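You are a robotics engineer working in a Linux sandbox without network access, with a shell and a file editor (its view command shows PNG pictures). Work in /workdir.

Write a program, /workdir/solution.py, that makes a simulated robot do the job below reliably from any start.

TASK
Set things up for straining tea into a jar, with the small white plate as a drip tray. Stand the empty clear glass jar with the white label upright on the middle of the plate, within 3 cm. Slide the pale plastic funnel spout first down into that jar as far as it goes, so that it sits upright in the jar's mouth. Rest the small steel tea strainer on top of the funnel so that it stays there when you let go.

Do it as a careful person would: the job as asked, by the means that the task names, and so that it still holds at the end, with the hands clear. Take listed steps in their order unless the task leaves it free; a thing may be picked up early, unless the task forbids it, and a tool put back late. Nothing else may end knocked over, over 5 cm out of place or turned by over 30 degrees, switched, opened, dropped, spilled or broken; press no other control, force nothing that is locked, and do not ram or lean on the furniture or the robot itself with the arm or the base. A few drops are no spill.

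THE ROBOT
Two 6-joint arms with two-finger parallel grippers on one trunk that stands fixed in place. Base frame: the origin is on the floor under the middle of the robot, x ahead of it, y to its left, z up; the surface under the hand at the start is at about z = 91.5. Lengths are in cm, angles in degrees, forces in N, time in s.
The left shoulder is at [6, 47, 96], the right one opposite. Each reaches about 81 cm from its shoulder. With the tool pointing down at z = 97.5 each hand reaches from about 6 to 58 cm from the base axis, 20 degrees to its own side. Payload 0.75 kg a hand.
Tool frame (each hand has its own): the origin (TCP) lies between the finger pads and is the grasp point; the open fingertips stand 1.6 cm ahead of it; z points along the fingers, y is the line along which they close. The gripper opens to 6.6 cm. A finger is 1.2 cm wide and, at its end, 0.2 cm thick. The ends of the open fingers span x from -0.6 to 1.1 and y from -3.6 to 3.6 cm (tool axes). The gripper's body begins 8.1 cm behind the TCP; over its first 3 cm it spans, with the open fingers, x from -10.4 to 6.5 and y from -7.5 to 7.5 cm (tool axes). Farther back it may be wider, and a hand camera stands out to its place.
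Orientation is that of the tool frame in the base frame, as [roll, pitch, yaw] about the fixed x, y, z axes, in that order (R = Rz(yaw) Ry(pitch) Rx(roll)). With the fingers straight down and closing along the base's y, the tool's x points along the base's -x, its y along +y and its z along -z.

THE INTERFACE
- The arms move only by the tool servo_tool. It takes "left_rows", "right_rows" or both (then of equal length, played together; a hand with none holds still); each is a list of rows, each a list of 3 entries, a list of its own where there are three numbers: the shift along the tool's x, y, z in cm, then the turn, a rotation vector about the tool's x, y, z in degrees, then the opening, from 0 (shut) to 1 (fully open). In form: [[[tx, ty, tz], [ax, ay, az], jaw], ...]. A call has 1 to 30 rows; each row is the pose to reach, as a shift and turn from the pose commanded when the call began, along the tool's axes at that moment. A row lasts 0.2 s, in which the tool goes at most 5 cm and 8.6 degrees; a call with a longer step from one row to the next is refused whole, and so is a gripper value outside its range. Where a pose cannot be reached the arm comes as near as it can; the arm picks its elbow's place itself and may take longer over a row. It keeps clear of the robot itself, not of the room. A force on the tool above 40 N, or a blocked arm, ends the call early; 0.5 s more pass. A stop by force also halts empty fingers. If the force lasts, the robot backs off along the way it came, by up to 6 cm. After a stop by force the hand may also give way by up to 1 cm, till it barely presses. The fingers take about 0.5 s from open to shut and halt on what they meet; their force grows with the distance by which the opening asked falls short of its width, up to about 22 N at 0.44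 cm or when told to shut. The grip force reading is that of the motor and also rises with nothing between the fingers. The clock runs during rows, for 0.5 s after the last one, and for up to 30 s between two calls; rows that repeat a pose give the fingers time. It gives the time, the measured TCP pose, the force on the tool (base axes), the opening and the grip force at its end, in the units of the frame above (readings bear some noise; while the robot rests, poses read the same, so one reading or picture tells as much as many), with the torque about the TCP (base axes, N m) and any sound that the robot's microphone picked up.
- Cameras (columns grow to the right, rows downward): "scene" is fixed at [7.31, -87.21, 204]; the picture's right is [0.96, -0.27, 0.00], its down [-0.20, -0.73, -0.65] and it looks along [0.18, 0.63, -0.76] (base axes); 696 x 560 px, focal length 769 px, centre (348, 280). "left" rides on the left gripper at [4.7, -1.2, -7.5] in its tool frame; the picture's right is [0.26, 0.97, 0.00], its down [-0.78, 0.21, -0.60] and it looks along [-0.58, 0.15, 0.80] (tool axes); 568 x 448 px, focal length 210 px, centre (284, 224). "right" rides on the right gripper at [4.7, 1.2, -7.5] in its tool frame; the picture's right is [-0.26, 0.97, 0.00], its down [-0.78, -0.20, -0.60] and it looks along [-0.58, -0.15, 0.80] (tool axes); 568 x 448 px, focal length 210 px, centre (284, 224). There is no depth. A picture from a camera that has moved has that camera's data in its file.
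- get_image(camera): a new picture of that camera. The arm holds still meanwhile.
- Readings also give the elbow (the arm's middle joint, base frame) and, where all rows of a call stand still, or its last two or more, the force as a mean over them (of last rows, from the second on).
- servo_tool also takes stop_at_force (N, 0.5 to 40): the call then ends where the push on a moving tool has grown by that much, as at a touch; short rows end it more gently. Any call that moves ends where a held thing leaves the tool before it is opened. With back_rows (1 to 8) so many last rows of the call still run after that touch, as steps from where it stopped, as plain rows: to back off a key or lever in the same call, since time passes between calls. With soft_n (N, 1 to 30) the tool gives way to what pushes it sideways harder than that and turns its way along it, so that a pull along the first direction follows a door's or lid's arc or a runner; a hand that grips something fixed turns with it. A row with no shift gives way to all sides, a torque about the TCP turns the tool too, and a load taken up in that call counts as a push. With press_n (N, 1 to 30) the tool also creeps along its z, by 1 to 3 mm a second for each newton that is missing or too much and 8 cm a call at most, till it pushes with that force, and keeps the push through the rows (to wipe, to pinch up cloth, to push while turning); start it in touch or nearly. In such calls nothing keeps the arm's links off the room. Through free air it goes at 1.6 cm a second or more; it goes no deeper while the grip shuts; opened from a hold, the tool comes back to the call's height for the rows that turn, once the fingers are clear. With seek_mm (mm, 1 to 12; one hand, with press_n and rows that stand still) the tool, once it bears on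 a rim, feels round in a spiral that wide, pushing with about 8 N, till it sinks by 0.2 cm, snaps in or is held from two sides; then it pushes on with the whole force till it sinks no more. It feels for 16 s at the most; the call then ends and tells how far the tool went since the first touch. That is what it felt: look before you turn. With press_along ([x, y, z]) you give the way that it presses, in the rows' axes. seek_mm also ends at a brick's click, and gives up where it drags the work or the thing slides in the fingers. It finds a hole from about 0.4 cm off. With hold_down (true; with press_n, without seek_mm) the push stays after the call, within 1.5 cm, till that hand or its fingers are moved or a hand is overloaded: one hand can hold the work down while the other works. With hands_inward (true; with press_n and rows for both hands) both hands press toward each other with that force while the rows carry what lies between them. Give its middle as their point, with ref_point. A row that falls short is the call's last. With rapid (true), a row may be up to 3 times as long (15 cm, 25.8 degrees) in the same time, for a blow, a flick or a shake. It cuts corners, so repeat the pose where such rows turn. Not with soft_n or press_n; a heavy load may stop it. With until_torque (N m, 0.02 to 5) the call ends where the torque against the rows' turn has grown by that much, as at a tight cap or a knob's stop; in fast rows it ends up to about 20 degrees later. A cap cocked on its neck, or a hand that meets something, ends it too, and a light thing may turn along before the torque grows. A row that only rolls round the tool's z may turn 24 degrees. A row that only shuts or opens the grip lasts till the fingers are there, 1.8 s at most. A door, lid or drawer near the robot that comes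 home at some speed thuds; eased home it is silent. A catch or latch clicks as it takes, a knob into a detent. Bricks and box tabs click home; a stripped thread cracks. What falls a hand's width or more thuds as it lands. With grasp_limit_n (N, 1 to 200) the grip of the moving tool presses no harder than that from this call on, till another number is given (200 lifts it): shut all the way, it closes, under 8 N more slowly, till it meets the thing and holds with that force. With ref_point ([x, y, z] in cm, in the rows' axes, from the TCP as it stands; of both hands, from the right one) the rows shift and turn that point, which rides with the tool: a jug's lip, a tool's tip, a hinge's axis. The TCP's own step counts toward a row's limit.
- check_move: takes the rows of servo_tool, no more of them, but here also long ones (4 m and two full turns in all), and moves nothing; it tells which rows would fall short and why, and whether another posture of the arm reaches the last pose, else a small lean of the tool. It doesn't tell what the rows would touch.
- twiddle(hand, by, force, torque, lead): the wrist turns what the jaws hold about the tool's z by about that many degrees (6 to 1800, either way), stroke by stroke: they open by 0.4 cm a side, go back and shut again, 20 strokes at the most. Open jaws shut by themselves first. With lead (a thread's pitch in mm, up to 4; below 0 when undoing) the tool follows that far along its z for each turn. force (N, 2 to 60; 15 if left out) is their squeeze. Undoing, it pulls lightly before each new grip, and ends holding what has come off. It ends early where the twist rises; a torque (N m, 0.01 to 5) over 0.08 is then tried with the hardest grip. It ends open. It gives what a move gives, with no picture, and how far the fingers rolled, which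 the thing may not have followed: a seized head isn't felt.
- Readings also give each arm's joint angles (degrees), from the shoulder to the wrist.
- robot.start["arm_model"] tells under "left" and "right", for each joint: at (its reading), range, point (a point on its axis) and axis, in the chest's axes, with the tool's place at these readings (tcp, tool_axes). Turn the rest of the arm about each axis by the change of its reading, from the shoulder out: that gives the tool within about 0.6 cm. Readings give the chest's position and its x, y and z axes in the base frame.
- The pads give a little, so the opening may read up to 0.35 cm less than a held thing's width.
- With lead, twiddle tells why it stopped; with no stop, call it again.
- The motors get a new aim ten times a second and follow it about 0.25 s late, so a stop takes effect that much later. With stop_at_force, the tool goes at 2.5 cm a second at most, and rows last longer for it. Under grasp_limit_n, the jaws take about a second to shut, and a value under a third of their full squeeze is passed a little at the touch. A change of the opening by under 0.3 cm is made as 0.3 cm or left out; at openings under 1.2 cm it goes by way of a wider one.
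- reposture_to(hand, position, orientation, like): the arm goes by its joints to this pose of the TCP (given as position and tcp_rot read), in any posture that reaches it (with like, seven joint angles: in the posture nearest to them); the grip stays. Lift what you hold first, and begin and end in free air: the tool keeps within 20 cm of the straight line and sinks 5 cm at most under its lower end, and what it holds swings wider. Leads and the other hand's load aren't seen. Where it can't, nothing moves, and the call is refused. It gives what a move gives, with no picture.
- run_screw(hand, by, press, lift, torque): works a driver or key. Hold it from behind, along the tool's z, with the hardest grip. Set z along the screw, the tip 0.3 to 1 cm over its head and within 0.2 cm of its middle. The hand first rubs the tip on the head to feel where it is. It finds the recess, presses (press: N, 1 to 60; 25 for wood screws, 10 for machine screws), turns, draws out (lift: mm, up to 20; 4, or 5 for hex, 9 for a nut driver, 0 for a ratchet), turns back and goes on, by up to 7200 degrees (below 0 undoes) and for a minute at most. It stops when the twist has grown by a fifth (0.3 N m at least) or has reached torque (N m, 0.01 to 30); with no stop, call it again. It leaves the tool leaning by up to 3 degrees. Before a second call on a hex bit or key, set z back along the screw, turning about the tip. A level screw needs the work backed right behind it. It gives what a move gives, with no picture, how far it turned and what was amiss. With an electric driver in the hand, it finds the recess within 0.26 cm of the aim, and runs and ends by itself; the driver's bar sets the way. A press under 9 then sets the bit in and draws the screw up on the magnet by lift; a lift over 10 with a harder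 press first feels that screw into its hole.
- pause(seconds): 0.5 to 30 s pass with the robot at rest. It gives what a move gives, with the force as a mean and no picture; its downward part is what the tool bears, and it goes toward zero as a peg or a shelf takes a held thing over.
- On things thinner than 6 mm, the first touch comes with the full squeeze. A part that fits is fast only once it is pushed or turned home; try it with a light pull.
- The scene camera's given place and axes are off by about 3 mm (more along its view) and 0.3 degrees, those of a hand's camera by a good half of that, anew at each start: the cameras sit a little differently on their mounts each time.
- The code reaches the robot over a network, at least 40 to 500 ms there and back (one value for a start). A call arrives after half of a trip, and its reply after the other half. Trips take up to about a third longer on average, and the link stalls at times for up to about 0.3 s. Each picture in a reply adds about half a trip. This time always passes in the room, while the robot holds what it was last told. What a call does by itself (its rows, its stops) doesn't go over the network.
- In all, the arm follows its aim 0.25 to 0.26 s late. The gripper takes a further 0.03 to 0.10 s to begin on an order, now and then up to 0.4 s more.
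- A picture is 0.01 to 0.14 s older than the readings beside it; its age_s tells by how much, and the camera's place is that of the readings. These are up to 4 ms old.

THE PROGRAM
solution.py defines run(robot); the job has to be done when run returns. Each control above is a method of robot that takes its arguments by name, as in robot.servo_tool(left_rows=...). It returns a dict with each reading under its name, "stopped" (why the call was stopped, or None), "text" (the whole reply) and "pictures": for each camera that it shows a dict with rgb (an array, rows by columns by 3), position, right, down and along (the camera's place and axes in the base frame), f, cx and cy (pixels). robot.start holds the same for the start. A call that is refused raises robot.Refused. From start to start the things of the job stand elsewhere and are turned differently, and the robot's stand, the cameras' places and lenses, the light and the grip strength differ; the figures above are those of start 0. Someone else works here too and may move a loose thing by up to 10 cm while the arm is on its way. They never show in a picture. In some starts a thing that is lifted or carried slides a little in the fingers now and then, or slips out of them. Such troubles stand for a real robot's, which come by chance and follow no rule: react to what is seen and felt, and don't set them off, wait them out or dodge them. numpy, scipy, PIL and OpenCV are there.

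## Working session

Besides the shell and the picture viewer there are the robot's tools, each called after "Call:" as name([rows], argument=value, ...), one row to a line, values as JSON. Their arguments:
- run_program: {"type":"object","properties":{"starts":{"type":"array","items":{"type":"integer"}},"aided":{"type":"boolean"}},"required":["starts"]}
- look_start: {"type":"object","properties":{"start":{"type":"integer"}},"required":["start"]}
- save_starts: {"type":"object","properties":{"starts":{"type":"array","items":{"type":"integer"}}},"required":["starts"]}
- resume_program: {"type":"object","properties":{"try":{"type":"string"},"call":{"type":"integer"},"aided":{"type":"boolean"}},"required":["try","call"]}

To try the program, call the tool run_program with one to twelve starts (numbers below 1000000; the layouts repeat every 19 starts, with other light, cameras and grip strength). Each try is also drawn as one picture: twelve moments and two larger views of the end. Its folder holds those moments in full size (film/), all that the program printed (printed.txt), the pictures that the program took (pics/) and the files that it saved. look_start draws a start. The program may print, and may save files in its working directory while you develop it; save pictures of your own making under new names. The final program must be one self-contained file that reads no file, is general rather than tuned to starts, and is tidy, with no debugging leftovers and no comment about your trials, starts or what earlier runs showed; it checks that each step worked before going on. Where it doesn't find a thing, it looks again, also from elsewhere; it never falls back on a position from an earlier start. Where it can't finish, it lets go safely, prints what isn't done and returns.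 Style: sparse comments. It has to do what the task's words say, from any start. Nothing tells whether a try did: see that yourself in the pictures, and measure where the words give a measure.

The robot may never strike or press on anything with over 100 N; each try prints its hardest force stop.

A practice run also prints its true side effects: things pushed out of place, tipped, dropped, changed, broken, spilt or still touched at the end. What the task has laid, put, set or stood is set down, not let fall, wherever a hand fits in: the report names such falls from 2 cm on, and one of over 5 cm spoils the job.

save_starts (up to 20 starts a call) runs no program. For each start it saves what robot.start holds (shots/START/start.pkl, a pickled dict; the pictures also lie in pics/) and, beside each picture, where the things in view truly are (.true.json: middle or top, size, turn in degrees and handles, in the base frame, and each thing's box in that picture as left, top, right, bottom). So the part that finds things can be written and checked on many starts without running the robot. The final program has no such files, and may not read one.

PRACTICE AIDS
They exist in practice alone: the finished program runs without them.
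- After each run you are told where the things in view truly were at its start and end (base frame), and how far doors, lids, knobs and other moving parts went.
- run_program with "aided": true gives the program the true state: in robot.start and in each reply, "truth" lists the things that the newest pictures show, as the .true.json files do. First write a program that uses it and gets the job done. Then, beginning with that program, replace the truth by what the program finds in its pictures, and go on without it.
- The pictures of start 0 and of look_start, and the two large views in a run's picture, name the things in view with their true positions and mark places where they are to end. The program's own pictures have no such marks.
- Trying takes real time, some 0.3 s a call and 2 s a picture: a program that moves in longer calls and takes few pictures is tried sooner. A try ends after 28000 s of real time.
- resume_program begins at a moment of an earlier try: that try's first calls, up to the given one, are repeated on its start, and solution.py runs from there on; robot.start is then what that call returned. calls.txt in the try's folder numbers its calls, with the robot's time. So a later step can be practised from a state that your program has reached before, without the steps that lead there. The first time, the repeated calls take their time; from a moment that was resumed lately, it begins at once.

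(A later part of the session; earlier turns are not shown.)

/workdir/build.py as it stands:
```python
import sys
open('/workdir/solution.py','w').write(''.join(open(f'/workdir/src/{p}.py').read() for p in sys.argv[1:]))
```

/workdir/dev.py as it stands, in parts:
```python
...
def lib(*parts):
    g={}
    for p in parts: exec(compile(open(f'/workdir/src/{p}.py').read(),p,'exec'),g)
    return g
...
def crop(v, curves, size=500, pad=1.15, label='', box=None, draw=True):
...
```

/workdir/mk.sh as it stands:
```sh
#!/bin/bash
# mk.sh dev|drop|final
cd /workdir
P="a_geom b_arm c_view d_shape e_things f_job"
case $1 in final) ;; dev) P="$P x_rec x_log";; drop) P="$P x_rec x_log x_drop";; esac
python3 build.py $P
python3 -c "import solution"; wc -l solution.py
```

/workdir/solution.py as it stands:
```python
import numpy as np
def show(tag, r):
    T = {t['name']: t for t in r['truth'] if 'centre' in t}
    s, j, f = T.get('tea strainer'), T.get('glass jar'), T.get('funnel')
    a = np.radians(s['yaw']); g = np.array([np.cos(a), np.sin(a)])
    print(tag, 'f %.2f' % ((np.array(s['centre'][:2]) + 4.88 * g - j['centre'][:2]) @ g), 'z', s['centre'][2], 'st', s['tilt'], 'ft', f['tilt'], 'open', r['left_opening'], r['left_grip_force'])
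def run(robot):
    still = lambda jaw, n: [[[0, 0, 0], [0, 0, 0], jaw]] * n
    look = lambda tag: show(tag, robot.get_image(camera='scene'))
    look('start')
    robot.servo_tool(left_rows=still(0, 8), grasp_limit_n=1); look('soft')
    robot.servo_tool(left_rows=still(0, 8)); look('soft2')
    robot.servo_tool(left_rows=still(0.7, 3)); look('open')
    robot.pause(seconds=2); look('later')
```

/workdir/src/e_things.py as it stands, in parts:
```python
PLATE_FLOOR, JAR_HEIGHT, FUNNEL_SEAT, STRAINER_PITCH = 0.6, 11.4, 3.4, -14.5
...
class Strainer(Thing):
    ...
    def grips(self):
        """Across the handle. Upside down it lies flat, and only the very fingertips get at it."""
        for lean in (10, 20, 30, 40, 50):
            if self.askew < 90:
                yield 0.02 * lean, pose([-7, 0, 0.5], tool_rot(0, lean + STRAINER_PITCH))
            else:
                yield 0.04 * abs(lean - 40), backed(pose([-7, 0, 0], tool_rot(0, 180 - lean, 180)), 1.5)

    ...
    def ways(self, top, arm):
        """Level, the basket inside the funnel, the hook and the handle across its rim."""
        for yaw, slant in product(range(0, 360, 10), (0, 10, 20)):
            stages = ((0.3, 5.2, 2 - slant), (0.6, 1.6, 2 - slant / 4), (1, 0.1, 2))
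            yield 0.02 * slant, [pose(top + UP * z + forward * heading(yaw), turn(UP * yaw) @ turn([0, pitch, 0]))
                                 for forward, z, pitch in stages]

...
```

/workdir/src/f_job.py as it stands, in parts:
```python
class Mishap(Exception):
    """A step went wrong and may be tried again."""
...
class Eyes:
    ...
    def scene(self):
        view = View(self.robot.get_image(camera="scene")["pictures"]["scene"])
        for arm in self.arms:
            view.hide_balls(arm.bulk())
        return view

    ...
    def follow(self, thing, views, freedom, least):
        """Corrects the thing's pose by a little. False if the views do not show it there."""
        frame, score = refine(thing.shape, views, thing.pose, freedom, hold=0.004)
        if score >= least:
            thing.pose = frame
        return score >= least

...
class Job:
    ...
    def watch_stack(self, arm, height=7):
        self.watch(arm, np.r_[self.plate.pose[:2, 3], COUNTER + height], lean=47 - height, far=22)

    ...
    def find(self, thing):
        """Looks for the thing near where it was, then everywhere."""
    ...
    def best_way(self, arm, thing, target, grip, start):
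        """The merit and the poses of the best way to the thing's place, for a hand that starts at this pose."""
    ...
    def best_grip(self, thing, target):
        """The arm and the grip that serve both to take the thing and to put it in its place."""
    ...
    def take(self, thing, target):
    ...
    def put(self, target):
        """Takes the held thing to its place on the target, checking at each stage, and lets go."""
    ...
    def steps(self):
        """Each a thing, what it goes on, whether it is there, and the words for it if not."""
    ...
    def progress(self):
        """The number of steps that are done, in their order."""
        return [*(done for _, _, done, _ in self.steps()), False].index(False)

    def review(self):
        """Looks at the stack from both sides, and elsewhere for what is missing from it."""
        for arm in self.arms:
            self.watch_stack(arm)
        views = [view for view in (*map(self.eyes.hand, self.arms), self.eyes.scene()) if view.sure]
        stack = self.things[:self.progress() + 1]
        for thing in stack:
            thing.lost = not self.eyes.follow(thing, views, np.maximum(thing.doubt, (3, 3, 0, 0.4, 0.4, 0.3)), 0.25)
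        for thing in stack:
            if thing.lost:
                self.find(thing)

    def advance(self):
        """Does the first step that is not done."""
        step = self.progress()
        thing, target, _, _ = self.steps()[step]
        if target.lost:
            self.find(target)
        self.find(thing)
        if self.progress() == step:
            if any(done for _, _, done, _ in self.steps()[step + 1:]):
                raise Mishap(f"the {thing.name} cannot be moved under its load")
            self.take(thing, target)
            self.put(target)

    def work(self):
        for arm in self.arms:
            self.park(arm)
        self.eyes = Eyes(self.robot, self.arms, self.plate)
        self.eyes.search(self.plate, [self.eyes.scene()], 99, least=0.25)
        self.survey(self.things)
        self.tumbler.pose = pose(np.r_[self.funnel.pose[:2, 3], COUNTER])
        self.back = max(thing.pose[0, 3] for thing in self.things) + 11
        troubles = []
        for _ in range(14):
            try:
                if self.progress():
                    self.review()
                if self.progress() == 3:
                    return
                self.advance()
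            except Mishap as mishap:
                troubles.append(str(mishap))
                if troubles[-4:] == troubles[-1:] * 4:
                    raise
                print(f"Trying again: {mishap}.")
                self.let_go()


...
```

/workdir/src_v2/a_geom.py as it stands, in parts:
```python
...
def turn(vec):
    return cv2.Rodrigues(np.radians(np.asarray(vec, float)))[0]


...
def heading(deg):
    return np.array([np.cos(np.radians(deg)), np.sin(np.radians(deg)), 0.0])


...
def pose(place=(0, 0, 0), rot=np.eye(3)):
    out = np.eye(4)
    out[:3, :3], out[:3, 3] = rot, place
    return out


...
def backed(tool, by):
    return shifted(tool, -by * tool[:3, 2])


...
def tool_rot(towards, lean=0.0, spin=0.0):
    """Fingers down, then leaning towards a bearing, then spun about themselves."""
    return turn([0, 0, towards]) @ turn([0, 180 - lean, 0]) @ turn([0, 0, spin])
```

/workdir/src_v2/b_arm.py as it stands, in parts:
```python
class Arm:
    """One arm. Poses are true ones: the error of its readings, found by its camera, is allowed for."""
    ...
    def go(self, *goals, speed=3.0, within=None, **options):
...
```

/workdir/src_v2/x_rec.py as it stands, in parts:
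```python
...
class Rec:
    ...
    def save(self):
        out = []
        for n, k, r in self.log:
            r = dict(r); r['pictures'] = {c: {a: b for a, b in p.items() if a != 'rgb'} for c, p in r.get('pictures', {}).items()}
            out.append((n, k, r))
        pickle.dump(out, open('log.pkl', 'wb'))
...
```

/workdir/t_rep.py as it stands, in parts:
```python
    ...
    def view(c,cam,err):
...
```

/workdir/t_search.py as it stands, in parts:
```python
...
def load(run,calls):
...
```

Call:
resume_program(try="018_start28", call=116, aided=true)

```text
start 28: the program crashed; ended at 263 s after 1 calls; force stops 0; side effects: tea strainer is still touched; picture: runs/019_start28/film.png
truly, at the start (base frame, cm): glass jar middle [47.2, 17.6, 96.7], turned 179.0 degrees; side plate middle [41.0, 0.0, 92.0], turned -90.0 degrees; funnel middle [46.0, -18.0, 99.0], turned -90.0 degrees; tea strainer middle [35.2, 25.5, 93.4], turned -96.0 degrees; front left ring knob middle [31.4, -45.2, 81.2], turned to 0.0 degrees (shut 0.0, open 180.0); front right ring knob middle [31.4, -52.4, 81.2], turned to 0.0 degrees (shut 0.0, open 180.0); rear left ring knob middle [31.4, -59.6, 81.2], turned to 0.0 degrees (shut 0.0, open 180.0); tumbler middle [46.0, -18.0, 95.6], turned -90.0 degrees; rear right ring knob middle [31.4, -66.8, 81.2], turned to 0.0 degrees (shut 0.0, open 180.0); blender plug middle [56.2, 5.7, 92.7], turned -58.0 degrees; scouring sponge middle [53.0, 31.0, 92.4]; tomato middle [60.4, 27.4, 95.4], turned 110.0 degrees; oven heat knob middle [31.4, -74.0, 81.2], turned to 0.0 degrees (shut 0.0, open 220.0); cooling rack middle [67.8, -64.7, 95.7], turned -90.0 degrees
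truly, at the end (base frame, cm): glass jar middle [40.8, 0.1, 97.3], turned 146.0 degrees; side plate middle [40.9, -0.1, 92.0], turned -89.0 degrees; funnel middle [40.8, 0.1, 99.6], turned -101.0 degrees; glass jar top [40.8, 0.1, 92.0], turned 146.0 degrees; tea strainer middle [39.9, 3.5, 107.0], turned -81.0 degrees; blender plug middle [56.2, 5.7, 92.7], turned -58.0 degrees; tumbler middle [46.0, -18.0, 95.6], turned -90.0 degrees; salt lid middle [62.8, -11.2, 104.8], turned -142.0 degrees; salt canister middle [62.8, -11.2, 98.1], turned -142.0 degrees; courgette middle [68.1, 13.2, 95.0], turned -90.0 degrees; lime middle [64.6, 21.2, 96.0], turned -89.0 degrees; scouring sponge middle [53.0, 31.0, 92.4]; tomato middle [60.4, 27.4, 95.4], turned 110.0 degrees; tomato middle [70.7, 14.0, 112.0], turned 61.0 degrees; slotted wooden block middle [69.6, 0.5, 100.8], turned -90.0 degrees; utensil drawer middle [51.1, -4.5, 77.5], slid to 0.0 (shut 0.0, open 37.0)
truly, parts that move: front left ring knob turns from 0 (shut) to 180 (open) degrees: 0 at the start, 0 to 0 on the way, 0 at the end; front right ring knob turns from 0 (shut) to 180 (open) degrees: 0 at the start, 0 to 0 on the way, 0 at the end; rear left ring knob turns from 0 (shut) to 180 (open) degrees: 0 at the start, 0 to 0 on the way, 0 at the end; rear right ring knob turns from 0 (shut) to 180 (open) degrees: 0 at the start, 0 to 0 on the way, 0 at the end; oven heat knob turns from 0 (shut) to 220 (open) degrees: 0 at the start, 0 to 0 on the way, 0 at the end; oven lamp knob turns from 0 (shut) to 60 (open) degrees: 0 at the start, 0 to 0 on the way, 0 at the end; utensil drawer slides from 0 (shut) to 370 (open) mm: 0 at the start, 0 to 0 on the way, 0 at the end; cutlery drawer slides from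 0 (shut) to 370 (open) mm: 0 at the start, 0 to 0 on the way, 0 at the end
Traceback (most recent call last):
  File "solution.py", line 10, in run
    look('start')
    ~~~~^^^^^^^^^
  File "solution.py", line 9, in <lambda>
    look = lambda tag: show(tag, robot.get_image(camera='scene'))
                       ~~~~^^^^^^^^^^^^^^^^^^^^^^^^^^^^^^^^^^^^^^
  File "solution.py", line 6, in show
    print(tag, 'f %.2f' % ((np.array(s['centre'][:2]) + 4.88 * g - j['centre'][:2]) @ g), 'z', s['centre'][2], 'st', s['tilt'], 'ft', f['tilt'], 'open', r['left_opening'], r['left_grip_force'])
                                                                                                                                                         ~^^^^^^^^^^^^^^^^
KeyError: 'left_opening'
```

```bash
cd /workdir && sed -i "s/r\['left_opening'\], r\['left_grip_force'\]/r.get('left_opening')/" solution.py && sed -i "s/robot.servo_tool(left_rows=still(0, 8), grasp_limit_n=1); look/print(robot.servo_tool(left_rows=still(0, 8), grasp_limit_n=1)['text']); look/" solution.py
```

```text
(no output)
```

Call:
resume_program(try="018_start28", call=116, aided=true)

```text
start 28: the program ran to its end; ended at 272 s after 9 calls; force stops 0; side effects: none; picture: runs/020_start28/film.png
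truly, at the start (base frame, cm): glass jar middle [47.2, 17.6, 96.7], turned 179.0 degrees; side plate middle [41.0, 0.0, 92.0], turned -90.0 degrees; funnel middle [46.0, -18.0, 99.0], turned -90.0 degrees; tea strainer middle [35.2, 25.5, 93.4], turned -96.0 degrees; front left ring knob middle [31.4, -45.2, 81.2], turned to 0.0 degrees (shut 0.0, open 180.0); front right ring knob middle [31.4, -52.4, 81.2], turned to 0.0 degrees (shut 0.0, open 180.0); rear left ring knob middle [31.4, -59.6, 81.2], turned to 0.0 degrees (shut 0.0, open 180.0); tumbler middle [46.0, -18.0, 95.6], turned -90.0 degrees; rear right ring knob middle [31.4, -66.8, 81.2], turned to 0.0 degrees (shut 0.0, open 180.0); blender plug middle [56.2, 5.7, 92.7], turned -58.0 degrees; scouring sponge middle [53.0, 31.0, 92.4]; tomato middle [60.4, 27.4, 95.4], turned 110.0 degrees; oven heat knob middle [31.4, -74.0, 81.2], turned to 0.0 degrees (shut 0.0, open 220.0); cooling rack middle [67.8, -64.7, 95.7], turned -90.0 degrees
truly, at the end (base frame, cm): glass jar middle [40.8, 0.1, 97.3], turned 146.0 degrees; side plate middle [40.9, -0.1, 92.0], turned -89.0 degrees; funnel middle [40.6, -0.5, 99.6], turned -101.0 degrees; glass jar top [40.8, 0.1, 92.0], turned 146.0 degrees; tea strainer middle [40.5, 4.4, 106.1], turned -86.0 degrees; blender plug middle [56.2, 5.7, 92.7], turned -58.0 degrees; tumbler middle [46.0, -18.0, 95.6], turned -90.0 degrees; salt lid middle [62.8, -11.2, 104.8], turned -142.0 degrees; salt canister middle [62.8, -11.2, 98.1], turned -142.0 degrees; courgette middle [68.1, 13.2, 95.0], turned -90.0 degrees; lime middle [64.6, 21.2, 96.0], turned -89.0 degrees; scouring sponge middle [53.0, 31.0, 92.4]; tomato middle [60.4, 27.4, 95.4], turned 110.0 degrees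; tomato middle [70.7, 14.0, 112.0], turned 61.0 degrees; slotted wooden block middle [69.6, 0.5, 100.8], turned -90.0 degrees; apricot middle [59.3, 31.6, 94.9], turned -90.0 degrees
truly, parts that move: front left ring knob turns from 0 (shut) to 180 (open) degrees: 0 at the start, 0 to 0 on the way, 0 at the end; front right ring knob turns from 0 (shut) to 180 (open) degrees: 0 at the start, 0 to 0 on the way, 0 at the end; rear left ring knob turns from 0 (shut) to 180 (open) degrees: 0 at the start, 0 to 0 on the way, 0 at the end; rear right ring knob turns from 0 (shut) to 180 (open) degrees: 0 at the start, 0 to 0 on the way, 0 at the end; oven heat knob turns from 0 (shut) to 220 (open) degrees: 0 at the start, 0 to 0 on the way, 0 at the end
start f 1.38 z 107.0 st 15 ft 2 open None
time: 264.8
left_position: [39.45, 5.4, 107.15]
left_tcp_rot: [-174.0, 28.1, 102.3]
left_ft_force: [7.8, -8.3, 5.2]
left_mean force: [7.6, -7.39, 4.86]
left_wrist_torque: [0.17, 0.03, 0.01]
left_opening: 1.7
left_grip_force: 4.1
left_joint angles: [43.7, 21.3, 0.0, 63.2, 21.0, 75.8, -37.1]
left_elbow: [17.92, 35.59, 121.8]
right_position: [33.52, -9.98, 119.94]
right_tcp_rot: [-174.3, 33.1, -124.7]
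right_ft_force: [-2.8, -3.1, -1.8]
right_mean force: [-2.23, -3.11, -1.54]
right_wrist_torque: [-0.03, 0.02, -0.06]
right_opening: 6.59
right_grip_force: 0.1
right_joint angles: [56.0, 2.6, 0.0, 66.1, -6.2, 78.4, 1.8]
right_elbow: [10.09, -40.89, 125.7]
left joints allow a turn about the tool's z of: [130.0, -210.0]
chest position: [-0.01, 0.01, 95.99]
chest axes: [[1.0, 0.0, 0.0], [0.0, 1.0, 0.0], [0.0, 0.0, 1.0]]
soft f 1.37 z 107.0 st 15 ft 3 open None
soft2 f 1.37 z 107.0 st 15 ft 3 open None
open f 0.57 z 106.1 st 8 ft 6 open None
later f 0.57 z 106.1 st 8 ft 6 open None
```

```bash
cd /workdir && python3 - <<'EOF'
src = open('src/a_geom.py').read()+open('src/b_arm.py').read()+open('src/c_view.py').read()
src += '''
def show(tag, r):
    T = {t['name']: t for t in r['truth'] if 'centre' in t}
    s, j, f = T.get('tea strainer'), T.get('glass jar'), T.get('funnel')
    a = np.radians(s['yaw']); g = np.array([np.cos(a), np.sin(a)])
    print(tag, 'f %.2f' % ((np.array(s['centre'][:2]) + 4.88 * g - j['centre'][:2]) @ g), 'z', s['centre'][2], 'st', s['tilt'], 'ft', f['tilt'])
def run(robot):
    arm = Arm(robot, 'right')
    robot.get_image(camera='left')
    arm.go(pose([28, -6, 118], tool_rot(40, 60)), backed(pose([39.5, 2.5, 103.5], tool_rot(35, 88)), 9))
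    show('a', robot.get_image(camera='right'))
    arm.go(backed(pose([39.5, 4, 102.5], tool_rot(20, 85)), 8))
    show('a', robot.get_image(camera='right'))
    robot.servo_tool(left_rows=[[[0, 0, 0], [0, 0, 0], 0.7]] * 3)
    show('a', robot.get_image(camera='right'))
'''
open('solution.py','w').write(src)
EOF
python3 - <<'EOF'
import pickle
L=pickle.load(open('/workdir/runs/018_start28/log.pkl','rb'))
print(L[0][2].keys())
EOF
```

```text
dict_keys(['stopped', 'text', 'time', 'left_position', 'left_tcp_rot', 'left_ft_force', 'left_wrist_torque', 'left_opening', 'left_grip_force', 'left_joint angles', 'left_elbow', 'right_position', 'right_tcp_rot', 'right_ft_force', 'right_wrist_torque', 'right_opening', 'right_grip_force', 'right_joint angles', 'right_elbow', 'chest position', 'chest axes', 'truth', 'pictures', 'arm_model'])
```

```bash
cd /workdir && python3 - <<'EOF'
import pickle
L=pickle.load(open('/workdir/runs/018_start28/log.pkl','rb'))
src = open('src/a_geom.py').read()+open('src/b_arm.py').read()+open('src/c_view.py').read()
src += '\nMODEL = ' + repr(L[0][2]['arm_model']) + '''
def show(tag, r):
    T = {t['name']: t for t in r['truth'] if 'centre' in t}
    s, j, f = T.get('tea strainer'), T.get('glass jar'), T.get('funnel')
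    if not (s and j and f): return
    a = np.radians(s['yaw']); g = np.array([np.cos(a), np.sin(a)])
    print(tag, 'f %.2f' % ((np.array(s['centre'][:2]) + 4.88 * g - j['centre'][:2]) @ g), 'z', s['centre'][2], 'st', s['tilt'], 'ft', f['tilt'])
def run(robot):
    robot.start['arm_model'] = MODEL
    arm = Arm(robot, 'right')
    robot.get_image(camera='left')
    arm.go(pose([28, -4, 113], tool_rot(30, 50)), pose([32.5, 0.5, 105], tool_rot(22, 58)), speed=1.5)
    show('a', robot.get_image(camera='right'))
    robot.servo_tool(left_rows=[[[0, 0, 0], [0, 0, 0], 0.7]] * 3)
    show('a', robot.get_image(camera='right'))
'''
open('solution.py','w').write(src)
EOF
```

```text
(no output)
```

Call:
resume_program(try="018_start28", call=116, aided=true)

```text
start 28: the program ran to its end; ended at 269 s after 5 calls; force stops 0; side effects: none; picture: runs/021_start28/film.png
truly, at the start (base frame, cm): glass jar middle [47.2, 17.6, 96.7], turned 179.0 degrees; side plate middle [41.0, 0.0, 92.0], turned -90.0 degrees; funnel middle [46.0, -18.0, 99.0], turned -90.0 degrees; tea strainer middle [35.2, 25.5, 93.4], turned -96.0 degrees; front left ring knob middle [31.4, -45.2, 81.2], turned to 0.0 degrees (shut 0.0, open 180.0); front right ring knob middle [31.4, -52.4, 81.2], turned to 0.0 degrees (shut 0.0, open 180.0); rear left ring knob middle [31.4, -59.6, 81.2], turned to 0.0 degrees (shut 0.0, open 180.0); tumbler middle [46.0, -18.0, 95.6], turned -90.0 degrees; rear right ring knob middle [31.4, -66.8, 81.2], turned to 0.0 degrees (shut 0.0, open 180.0); blender plug middle [56.2, 5.7, 92.7], turned -58.0 degrees; scouring sponge middle [53.0, 31.0, 92.4]; tomato middle [60.4, 27.4, 95.4], turned 110.0 degrees; oven heat knob middle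 [31.4, -74.0, 81.2], turned to 0.0 degrees (shut 0.0, open 220.0); cooling rack middle [67.8, -64.7, 95.7], turned -90.0 degrees
truly, at the end (base frame, cm): glass jar middle [40.8, 0.1, 97.3], turned 146.0 degrees; side plate middle [40.9, -0.1, 92.0], turned -89.0 degrees; funnel middle [40.7, -0.3, 99.6], turned -100.0 degrees; glass jar top [40.8, 0.1, 92.0], turned 146.0 degrees; tea strainer middle [40.5, 4.5, 106.2], turned -85.0 degrees; blender plug middle [56.2, 5.7, 92.7], turned -58.0 degrees; tumbler middle [46.0, -18.0, 95.6], turned -90.0 degrees; salt lid middle [62.8, -11.2, 104.8], turned -142.0 degrees; salt canister middle [62.8, -11.2, 98.1], turned -142.0 degrees; courgette middle [68.1, 13.2, 95.0], turned -90.0 degrees; lime middle [64.6, 21.2, 96.0], turned -89.0 degrees; scouring sponge middle [53.0, 31.0, 92.4]; tomato middle [60.4, 27.4, 95.4], turned 110.0 degrees; tomato middle [70.7, 14.0, 112.0], turned 61.0 degrees; slotted wooden block middle [69.6, 0.5, 100.8], turned -90.0 degrees; apricot middle [59.3, 31.6, 94.9], turned -90.0 degrees
truly, parts that move: front left ring knob turns from 0 (shut) to 180 (open) degrees: 0 at the start, 0 to 0 on the way, 0 at the end; front right ring knob turns from 0 (shut) to 180 (open) degrees: 0 at the start, 0 to 0 on the way, 0 at the end; rear left ring knob turns from 0 (shut) to 180 (open) degrees: 0 at the start, 0 to 0 on the way, 0 at the end; rear right ring knob turns from 0 (shut) to 180 (open) degrees: 0 at the start, 0 to 0 on the way, 0 at the end; oven heat knob turns from 0 (shut) to 220 (open) degrees: 0 at the start, 0 to 0 on the way, 0 at the end
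a f 1.38 z 107.0 st 15 ft 2
a f 0.47 z 106.2 st 10 ft 4
```

```bash
cd /workdir && ls runs/021_start28/pics; python3 - <<'EOF'
from PIL import Image
import glob
fs=sorted(f for f in glob.glob('runs/021_start28/pics/*.png') if 'scene' not in f)[-3:]
print(fs)
ims=[Image.open(f).crop((110,0,460,290)).resize((700,580),Image.LANCZOS) for f in fs]
m=Image.new('RGB',(2100,580))
for i,im in enumerate(ims): m.paste(im,(700*i,0))
m.save('pics/m.png')
EOF
```

```text
145_left.json
145_left.png
147_right.json
147_right.png
149_right.json
149_right.png
['runs/021_start28/pics/145_left.png', 'runs/021_start28/pics/147_right.png', 'runs/021_start28/pics/149_right.png']
```

View /workdir/pics/m.png

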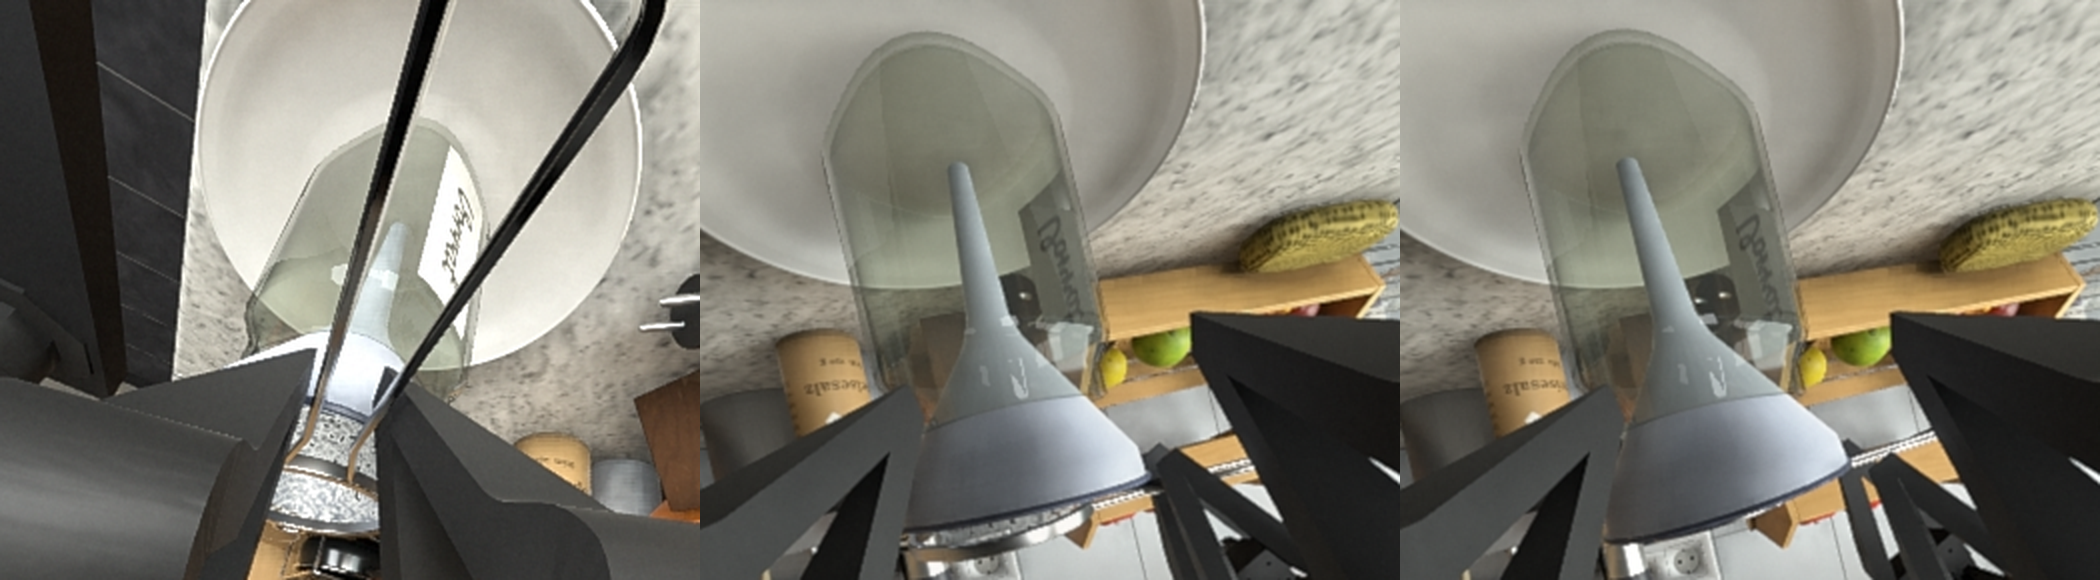

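```bash
cd /workdir && cp -r src src_v3 && python3 - <<'EOF'
import re
p='src/e_things.py'; s=open(p).read()
s=s.replace('''        """Across the handle. Upside down it lies flat, and only the very fingertips get at it."""''','''        """Across the handle, clear of the funnel's rim. Upside down it lies flat, and only the very fingertips get at it."""''')
s=s.replace("pose([-7, 0, 0.5], tool_rot(0, lean + STRAINER_PITCH))","pose([-8, 0, 0.5], tool_rot(0, lean + STRAINER_PITCH))")
s=s.replace("backed(pose([-7, 0, 0], tool_rot(0, 180 - lean, 180)), 1.5)","backed(pose([-7, 0, 0], tool_rot(0, 180 - lean, 180)), 1.5)")
s=s.replace('''"""Level, the basket inside the funnel, the hook and the handle across its rim."""''','''"""The basket well forward in the funnel, so that the handle does not tip it, and the hook down first."""''')
s=s.replace("stages = ((0.3, 5.2, 2 - slant), (0.6, 1.6, 2 - slant / 4), (1, 0.1, 2))","stages = ((0.2, 5.2, 4 - slant), (0.4, 1.6, 4 - slant / 4), (0.65, -0.15, 4))")
open(p,'w').write(s)
EOF
cat t_feas.py | head -40; sed -n 140,185p runs/018_start28/log.txt
```

```text
from dev import *
import sys,time
g=lib('a_geom','b_arm','c_view','d_shape','e_things','f_job'); globals().update(g)
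class Rb: pass
rb=Rb(); rb.start=pickle.load(open('shots/0/start.pkl','rb'))
what=sys.argv[1]
for P in ((36,0),(41,-10),(41,9)):
  for off in ((3,14),(1,6),(0,0)) if what=='jar' else ((3,-10),(-2,-13),(6,-6)) if what=='funnel' else ((-5,22),(-3,13)):
    j=Job(rb); j.plate.pose=pose([*P,91]); j.back=P[0]+18
    j.funnel.pose=pose([P[0]+5,P[1]-18,105.8]); j.tumbler.pose=pose([P[0]+5,P[1]-18,91])
    j.strainer.pose=j.strainer.home=pose([P[0]-6,P[1]+22,0],turn(UP*-90))@Strainer.rests[0][0]
    j.jar.pose=pose([*P,91.6])
    if what=='strainer': j.funnel.pose=pose([*P,106.4])
    th,tg={'jar':(j.jar,j.plate),'funnel':(j.funnel,j.jar),'strainer':(j.strainer,j.funnel)}[what]
    out=[]
    for h in range(0,360,30):
        X=pose(rot=turn(UP*h))@th.rests[1][0]; m=apply(X,[-4.7,0,0] if what=='strainer' else [0,0,5.7] if what=='jar' else [0,0,-4])
        th.pose=shifted(X,[P[0]+off[0]-m[0],P[1]+off[1]-m[1],.8*(np.hypot(*off)<11)])
        try:
            arm,grip=j.best_grip(th,tg); T=th.pose@grip
            s=f"{arm.side[0]}{np.degrees(np.arccos(-T[2,2])):.0f}"
            if what=='strainer':
                s+='/%.1f'%max(min(map(arm.slack,t)) for f,t in th.ways_down(grip,(th.home,th.pose)))
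            out.append(s)
        except Mishap: out.append('---')
    print(P,off,' '.join(out))
go 120 right t269.2 n1 [ 32.43 -11.78 114.45] err [ 0.16 -0.06 -0.41] slack 10.0 F [ 9. 14.  8.] o 6.59  
  pic 121 left 77 [-0.51  2.49  1.31 -0.11 -0.02 -0.08]
  pic 122 right 108 [ 3.33  2.22  0.97 -0.34 -0.51  0.61]
  follow True 1.55 [0.63 0.46 0.46] plate [40.72 -0.38 90.95] yaw -0 up [-1.  0.] ask 1 | d [-0.2  -0.27 -0.05] yaw -89.0 tilt 0
  follow True 0.74 [0.16 0.3  0.28] jar [40.59 -0.09 91.89] yaw -33 up [-0. -2.] ask 2 | d [-0.24 -0.34  0.29] yaw 146.0 tilt 0
  follow True 2.07 [0.74 0.75 0.58] funnel [ 40.61  -0.18 106.49] yaw 0 up [2. 9.] ask 9 | d [-0.23 -0.44  0.07] yaw -100.0 tilt 10
  follow True 0.65 [0.3  0.12 0.22] strainer [ 40.97  -0.29 106.68] yaw -85 up [ 4. 11.] ask 6 | d [-0.13 -0.42 -0.07] yaw -85.0 tilt 5
go 124 left t280.0 n1 [ 18.    60.46 109.74] err [ 0.    0.46 -0.26] slack 6.1 F [-4. -6. -9.] o 6.59  
go 125 right t282.2 n1 [ 30.54  -4.65 121.79] err [-0.35  0.06  0.29] slack 1.2 F [ -6. -23. -20.] o 6.59  
  pic 126 right 163 [ 1.57  3.5   3.08 -0.25 -0.53  0.2 ]
go 127 right t286.1 n1 [ 38.72 -11.27 121.69] err [ 0.05 -0.17  0.2 ] slack 2.8 F [-15. -13. -17.] o 6.59  
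  pic 128 right 69 [ 4.33  0.78  2.46 -0.29 -0.58  1.01]
  search True [0.72, 0.09, 0.06, 0.05, 0.01, 0.01] [0.27 0.2  0.25] strainer [ 40.65   0.12 106.81] yaw -86 up [2. 9.] ask 6 | d [-0.34  0.02  0.19] yaw -85.0 tilt 5 4s
PLAN strainer left [-7.   0.   0.5] z [-0.   -0.56 -0.83] 0s
go 130 right t297.8 n1 [ 17.92 -59.52 109.28] err [-0.08  0.48 -0.72] slack 6.8 F [-2.  5. -2.] o 6.59  
go 131 left t304.6 n1 [ 40.48  12.52 112.96] err [ 0.22  0.34 -0.72] slack 6.0 F [-15.  10. -10.] o 6.59  
  pic 132 left 53 [-0.72  1.88  0.79 -0.24  0.01  0.06]
  search True [0.41, 0.36, 0.33, 0.28, 0.26, 0.23] [0.4 0. ] strainer [ 40.88  -0.14 106.19] yaw -85 up [ 5. 10.] ask 7 | d [-0.26 -0.26 -0.5 ] yaw -85.0 tilt 5 3s
  follow True 0.41 [0.41] strainer [ 40.89  -0.19 106.13] yaw -85 up [ 5. 10.] ask 7 | d [-0.25 -0.31 -0.56] yaw -85.0 tilt 5
go 134 left t310.7 n1 [ 40.28   9.17 108.79] err [-0.18 -0.04 -0.08] slack 7.0 F [ 2. -1.  6.] o 4.6  
  pic 135 left 36 [-0.67  2.08  0.76 -0.22  0.06  0.18]
  search True [0.39, 0.3, 0.15, 0.15, 0.15, 0.14] [0.39 0.  ] strainer [ 40.94  -0.14 106.44] yaw -84 up [ 7. 11.] ask 9 | d [-0.24 -0.28 -0.31] yaw -85.0 tilt 5 3s
  follow True 0.39 [0.39] strainer [ 40.91   0.   106.49] yaw -84 up [ 7. 11.] ask 9 | d [-0.27 -0.13 -0.27] yaw -85.0 tilt 5
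go 137 left t317.4 n2 [ 40.36   6.8  105.76] err [ 0.05 -0.16  0.04] slack 7.4 F [0. 0. 5.] o 4.6  
go 139 left t319.5 n1 [ 40.27   6.9  105.59] err [-0.04 -0.06 -0.13] slack 7.4 F [-3.  1. -8.] o 4.6  
GRIP 140 left 0 1.6 32.9
go 141 left t322.6 n1 [ 40.34   7.04 110.19] err [0.01 0.1  0.51] slack 5.3 F [-16.  12. -10.] o 0.19  
!! MISHAP in move the strainer slipped
GRIP 142 left 0.7 4.6 0.0
go 143 left t326.0 n1 [ 40.91  10.2  114.06] err [ 0.07 -0.04 -0.51] slack 3.9 F [ 0. -1. -8.] o 4.6  
go 144 left t328.5 n1 [ 31.85  11.01 114.9 ] err [-0.5  -0.03  0.05] slack 9.4 F [  9. -11.   8.] o 6.59  
go 145 right t334.3 n1 [ 32.24 -12.04 114.67] err [-0.02 -0.32 -0.18] slack 10.4 F [ -9. -11.  -8.] o 6.59  
  pic 146 left 92 [-0.52  2.42  1.37 -0.14 -0.02 -0.09]
  pic 147 right 102 [ 3.36  2.33  1.11 -0.32 -0.51  0.56]
  follow True 1.71 [0.65 0.61 0.46] plate [40.71 -0.37 90.98] yaw -0 up [-1.  1.] ask 1 | d [-0.2  -0.26 -0.02] yaw -89.0 tilt 0
  follow True 0.49 [0.07 0.2  0.22] jar [40.64 -0.08 91.76] yaw -34 up [-0. -2.] ask 2 | d [-0.18 -0.38  0.16] yaw 146.0 tilt 0
go 149 left t343.8 n1 [ 17.61  60.54 109.17] err [-0.39  0.54 -0.83] slack 6.1 F [-4. -6. -9.] o 6.59  
go 150 right t345.9 n1 [ 30.31  -4.57 121.65] err [-0.3   0.02  0.02] slack 1.1 F [ -7. -22. -20.] o 6.59  
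  pic 151 right 174 [ 1.53  3.5   3.08 -0.25 -0.54  0.18]
go 152 right t349.7 n1 [ 38.59 -11.05 121.69] err [ 0.17 -0.12  0.06] slack 2.7 F [-17. -13. -17.] o 6.59  
  pic 153 right 68 [ 4.28  0.79  2.45 -0.32 -0.58  1.04]
  search True [1.77, 1.77, 1.75, 1.75, 1.75, 1.74] [0.65 0.6  0.51] funnel [ 40.67  -0.04 106.57] yaw -0 up [ 6. 10.] ask 12 | d [-0.2  -0.24  0.11] yaw -107.0 tilt 12 6s
!! MISHAP in best_grip the funnel is out of reach
go 155 left t363.4 n1 [ 32.64  11.23 114.52] err [ 0.29  0.19 -0.34] slack 9.4 F [-8.  8. -6.] o 6.59  
go 156 right t365.3 n1 [ 32.22 -11.56 114.41] err [-0.05  0.15 -0.45] slack 10.4 F [11. 12.  9.] o 6.59  
  pic 157 left 91 [-0.58  2.37  1.28 -0.13 -0.01 -0.1 ]
```

```bash
cd /workdir && python3 - <<'EOF'
p='src/f_job.py'; s=open(p).read()
old=s[s.index("    def review(self):"):s.index("    def work(self):")]
new='''    def review(self):
        """Looks at the stack from both sides, and elsewhere for whatever is missing."""
        if self.progress():
            for arm in self.arms:
                self.watch_stack(arm)
            views = [view for view in (*map(self.eyes.hand, self.arms), self.eyes.scene()) if view.sure]
            for thing in self.things[:self.progress() + 1]:
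                thing.lost = not self.eyes.follow(thing, views, np.maximum(thing.doubt, (3, 3, 0, 0.4, 0.4, 0.3)), 0.25)
        for thing in self.things:
            if thing.lost:
                self.find(thing)

    def advance(self):
        """Does the first step that is not done."""
        step = self.progress()
        thing, target, _, _ = self.steps()[step]
        self.find(thing)
        if self.progress() == step:
            if any(done for _, _, done, _ in self.steps()[step + 1:]):
                raise Mishap(f"the {thing.name} cannot be moved under its load")
            self.take(thing, target)
            self.put(target)

'''
s=s.replace(old,new)
s=s.replace('''                if self.progress():
                    self.review()
''','''                self.review()
''')
open(p,'w').write(s)
EOF
cat > t_feas2.py <<'EOF'
from dev import *
g=lib('a_geom','b_arm','c_view','d_shape','e_things','f_job'); globals().update(g)
class Rb: pass
rb=Rb(); rb.start=pickle.load(open('shots/0/start.pkl','rb'))
for P in ((33,0),(36,0),(41,-10),(41,9),(46,0),(46,-5)):
    j=Job(rb); j.plate.pose=pose([*P,91]); j.back=P[0]+18
    j.tumbler.pose=pose([P[0]+5,P[1]-18,91])
    j.strainer.pose=j.strainer.home=pose([P[0]-6,P[1]+22,0],turn(UP*-90))@Strainer.rests[0][0]
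    j.jar.pose=pose([*P,91.6]); out=[]
    for h in range(0,360,45):
        j.funnel.pose=pose([*P,103.0],turn(heading(h)*11))@pose(UP*3.4)
        try:
            arm,grip=j.best_grip(j.funnel,j.jar); T=j.funnel.pose@grip
            out.append(f"{arm.side[0]}{np.degrees(np.arccos(-T[2,2])):.0f}")
        except Mishap: out.append('---')
    j.funnel.pose=pose([*P,106.4])
    for h in (-90,-60,-120,0):
        j.strainer.pose=pose([P[0]-6,P[1]+22,0],turn(UP*h))@Strainer.rests[0][0]
        try:
            arm,grip=j.best_grip(j.strainer,j.funnel); T=j.strainer.pose@grip
            out.append(f"S{arm.side[0]}{np.degrees(np.arccos(-T[2,2])):.0f}/{j.best_way(arm,j.strainer,j.funnel,grip,T)[0]:.1f}")
        except Mishap: out.append('---')
    print(P,' '.join(out))
EOF
python3 t_feas2.py
```

```text
(33, 0) r29 r21 r17 l29 l33 l28 l21 r33 Sl20/1.8 Sl10/0.8 Sl20/1.7 Sl20/1.7
(36, 0) r29 r21 r17 l29 l33 l31 l32 r33 Sl20/1.7 Sl20/1.8 Sl20/1.6 Sl20/1.6
(41, -10) r29 r21 r13 r12 r20 r28 r32 r33 Sl50/1.7 Sl40/-0.7 Sl50/1.5 Sl50/1.6
(41, 9) l12 l13 l22 l12 l20 l28 l32 l33 Sl10/1.7 Sl10/1.8 Sl10/1.6 Sl10/1.7
(46, 0) r33 r28 l28 l23 l30 l33 l32 r33 Sl40/1.7 Sl40/1.8 Sl40/1.5 Sl40/1.6
(46, -5) r29 r21 r26 l36 r18 r28 r32 r33 Sl50/1.7 Sl50/1.8 Sl50/1.5 Sl50/1.6
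```

```bash
cd /workdir && ./mk.sh dev
```

```text
1235 solution.py
```

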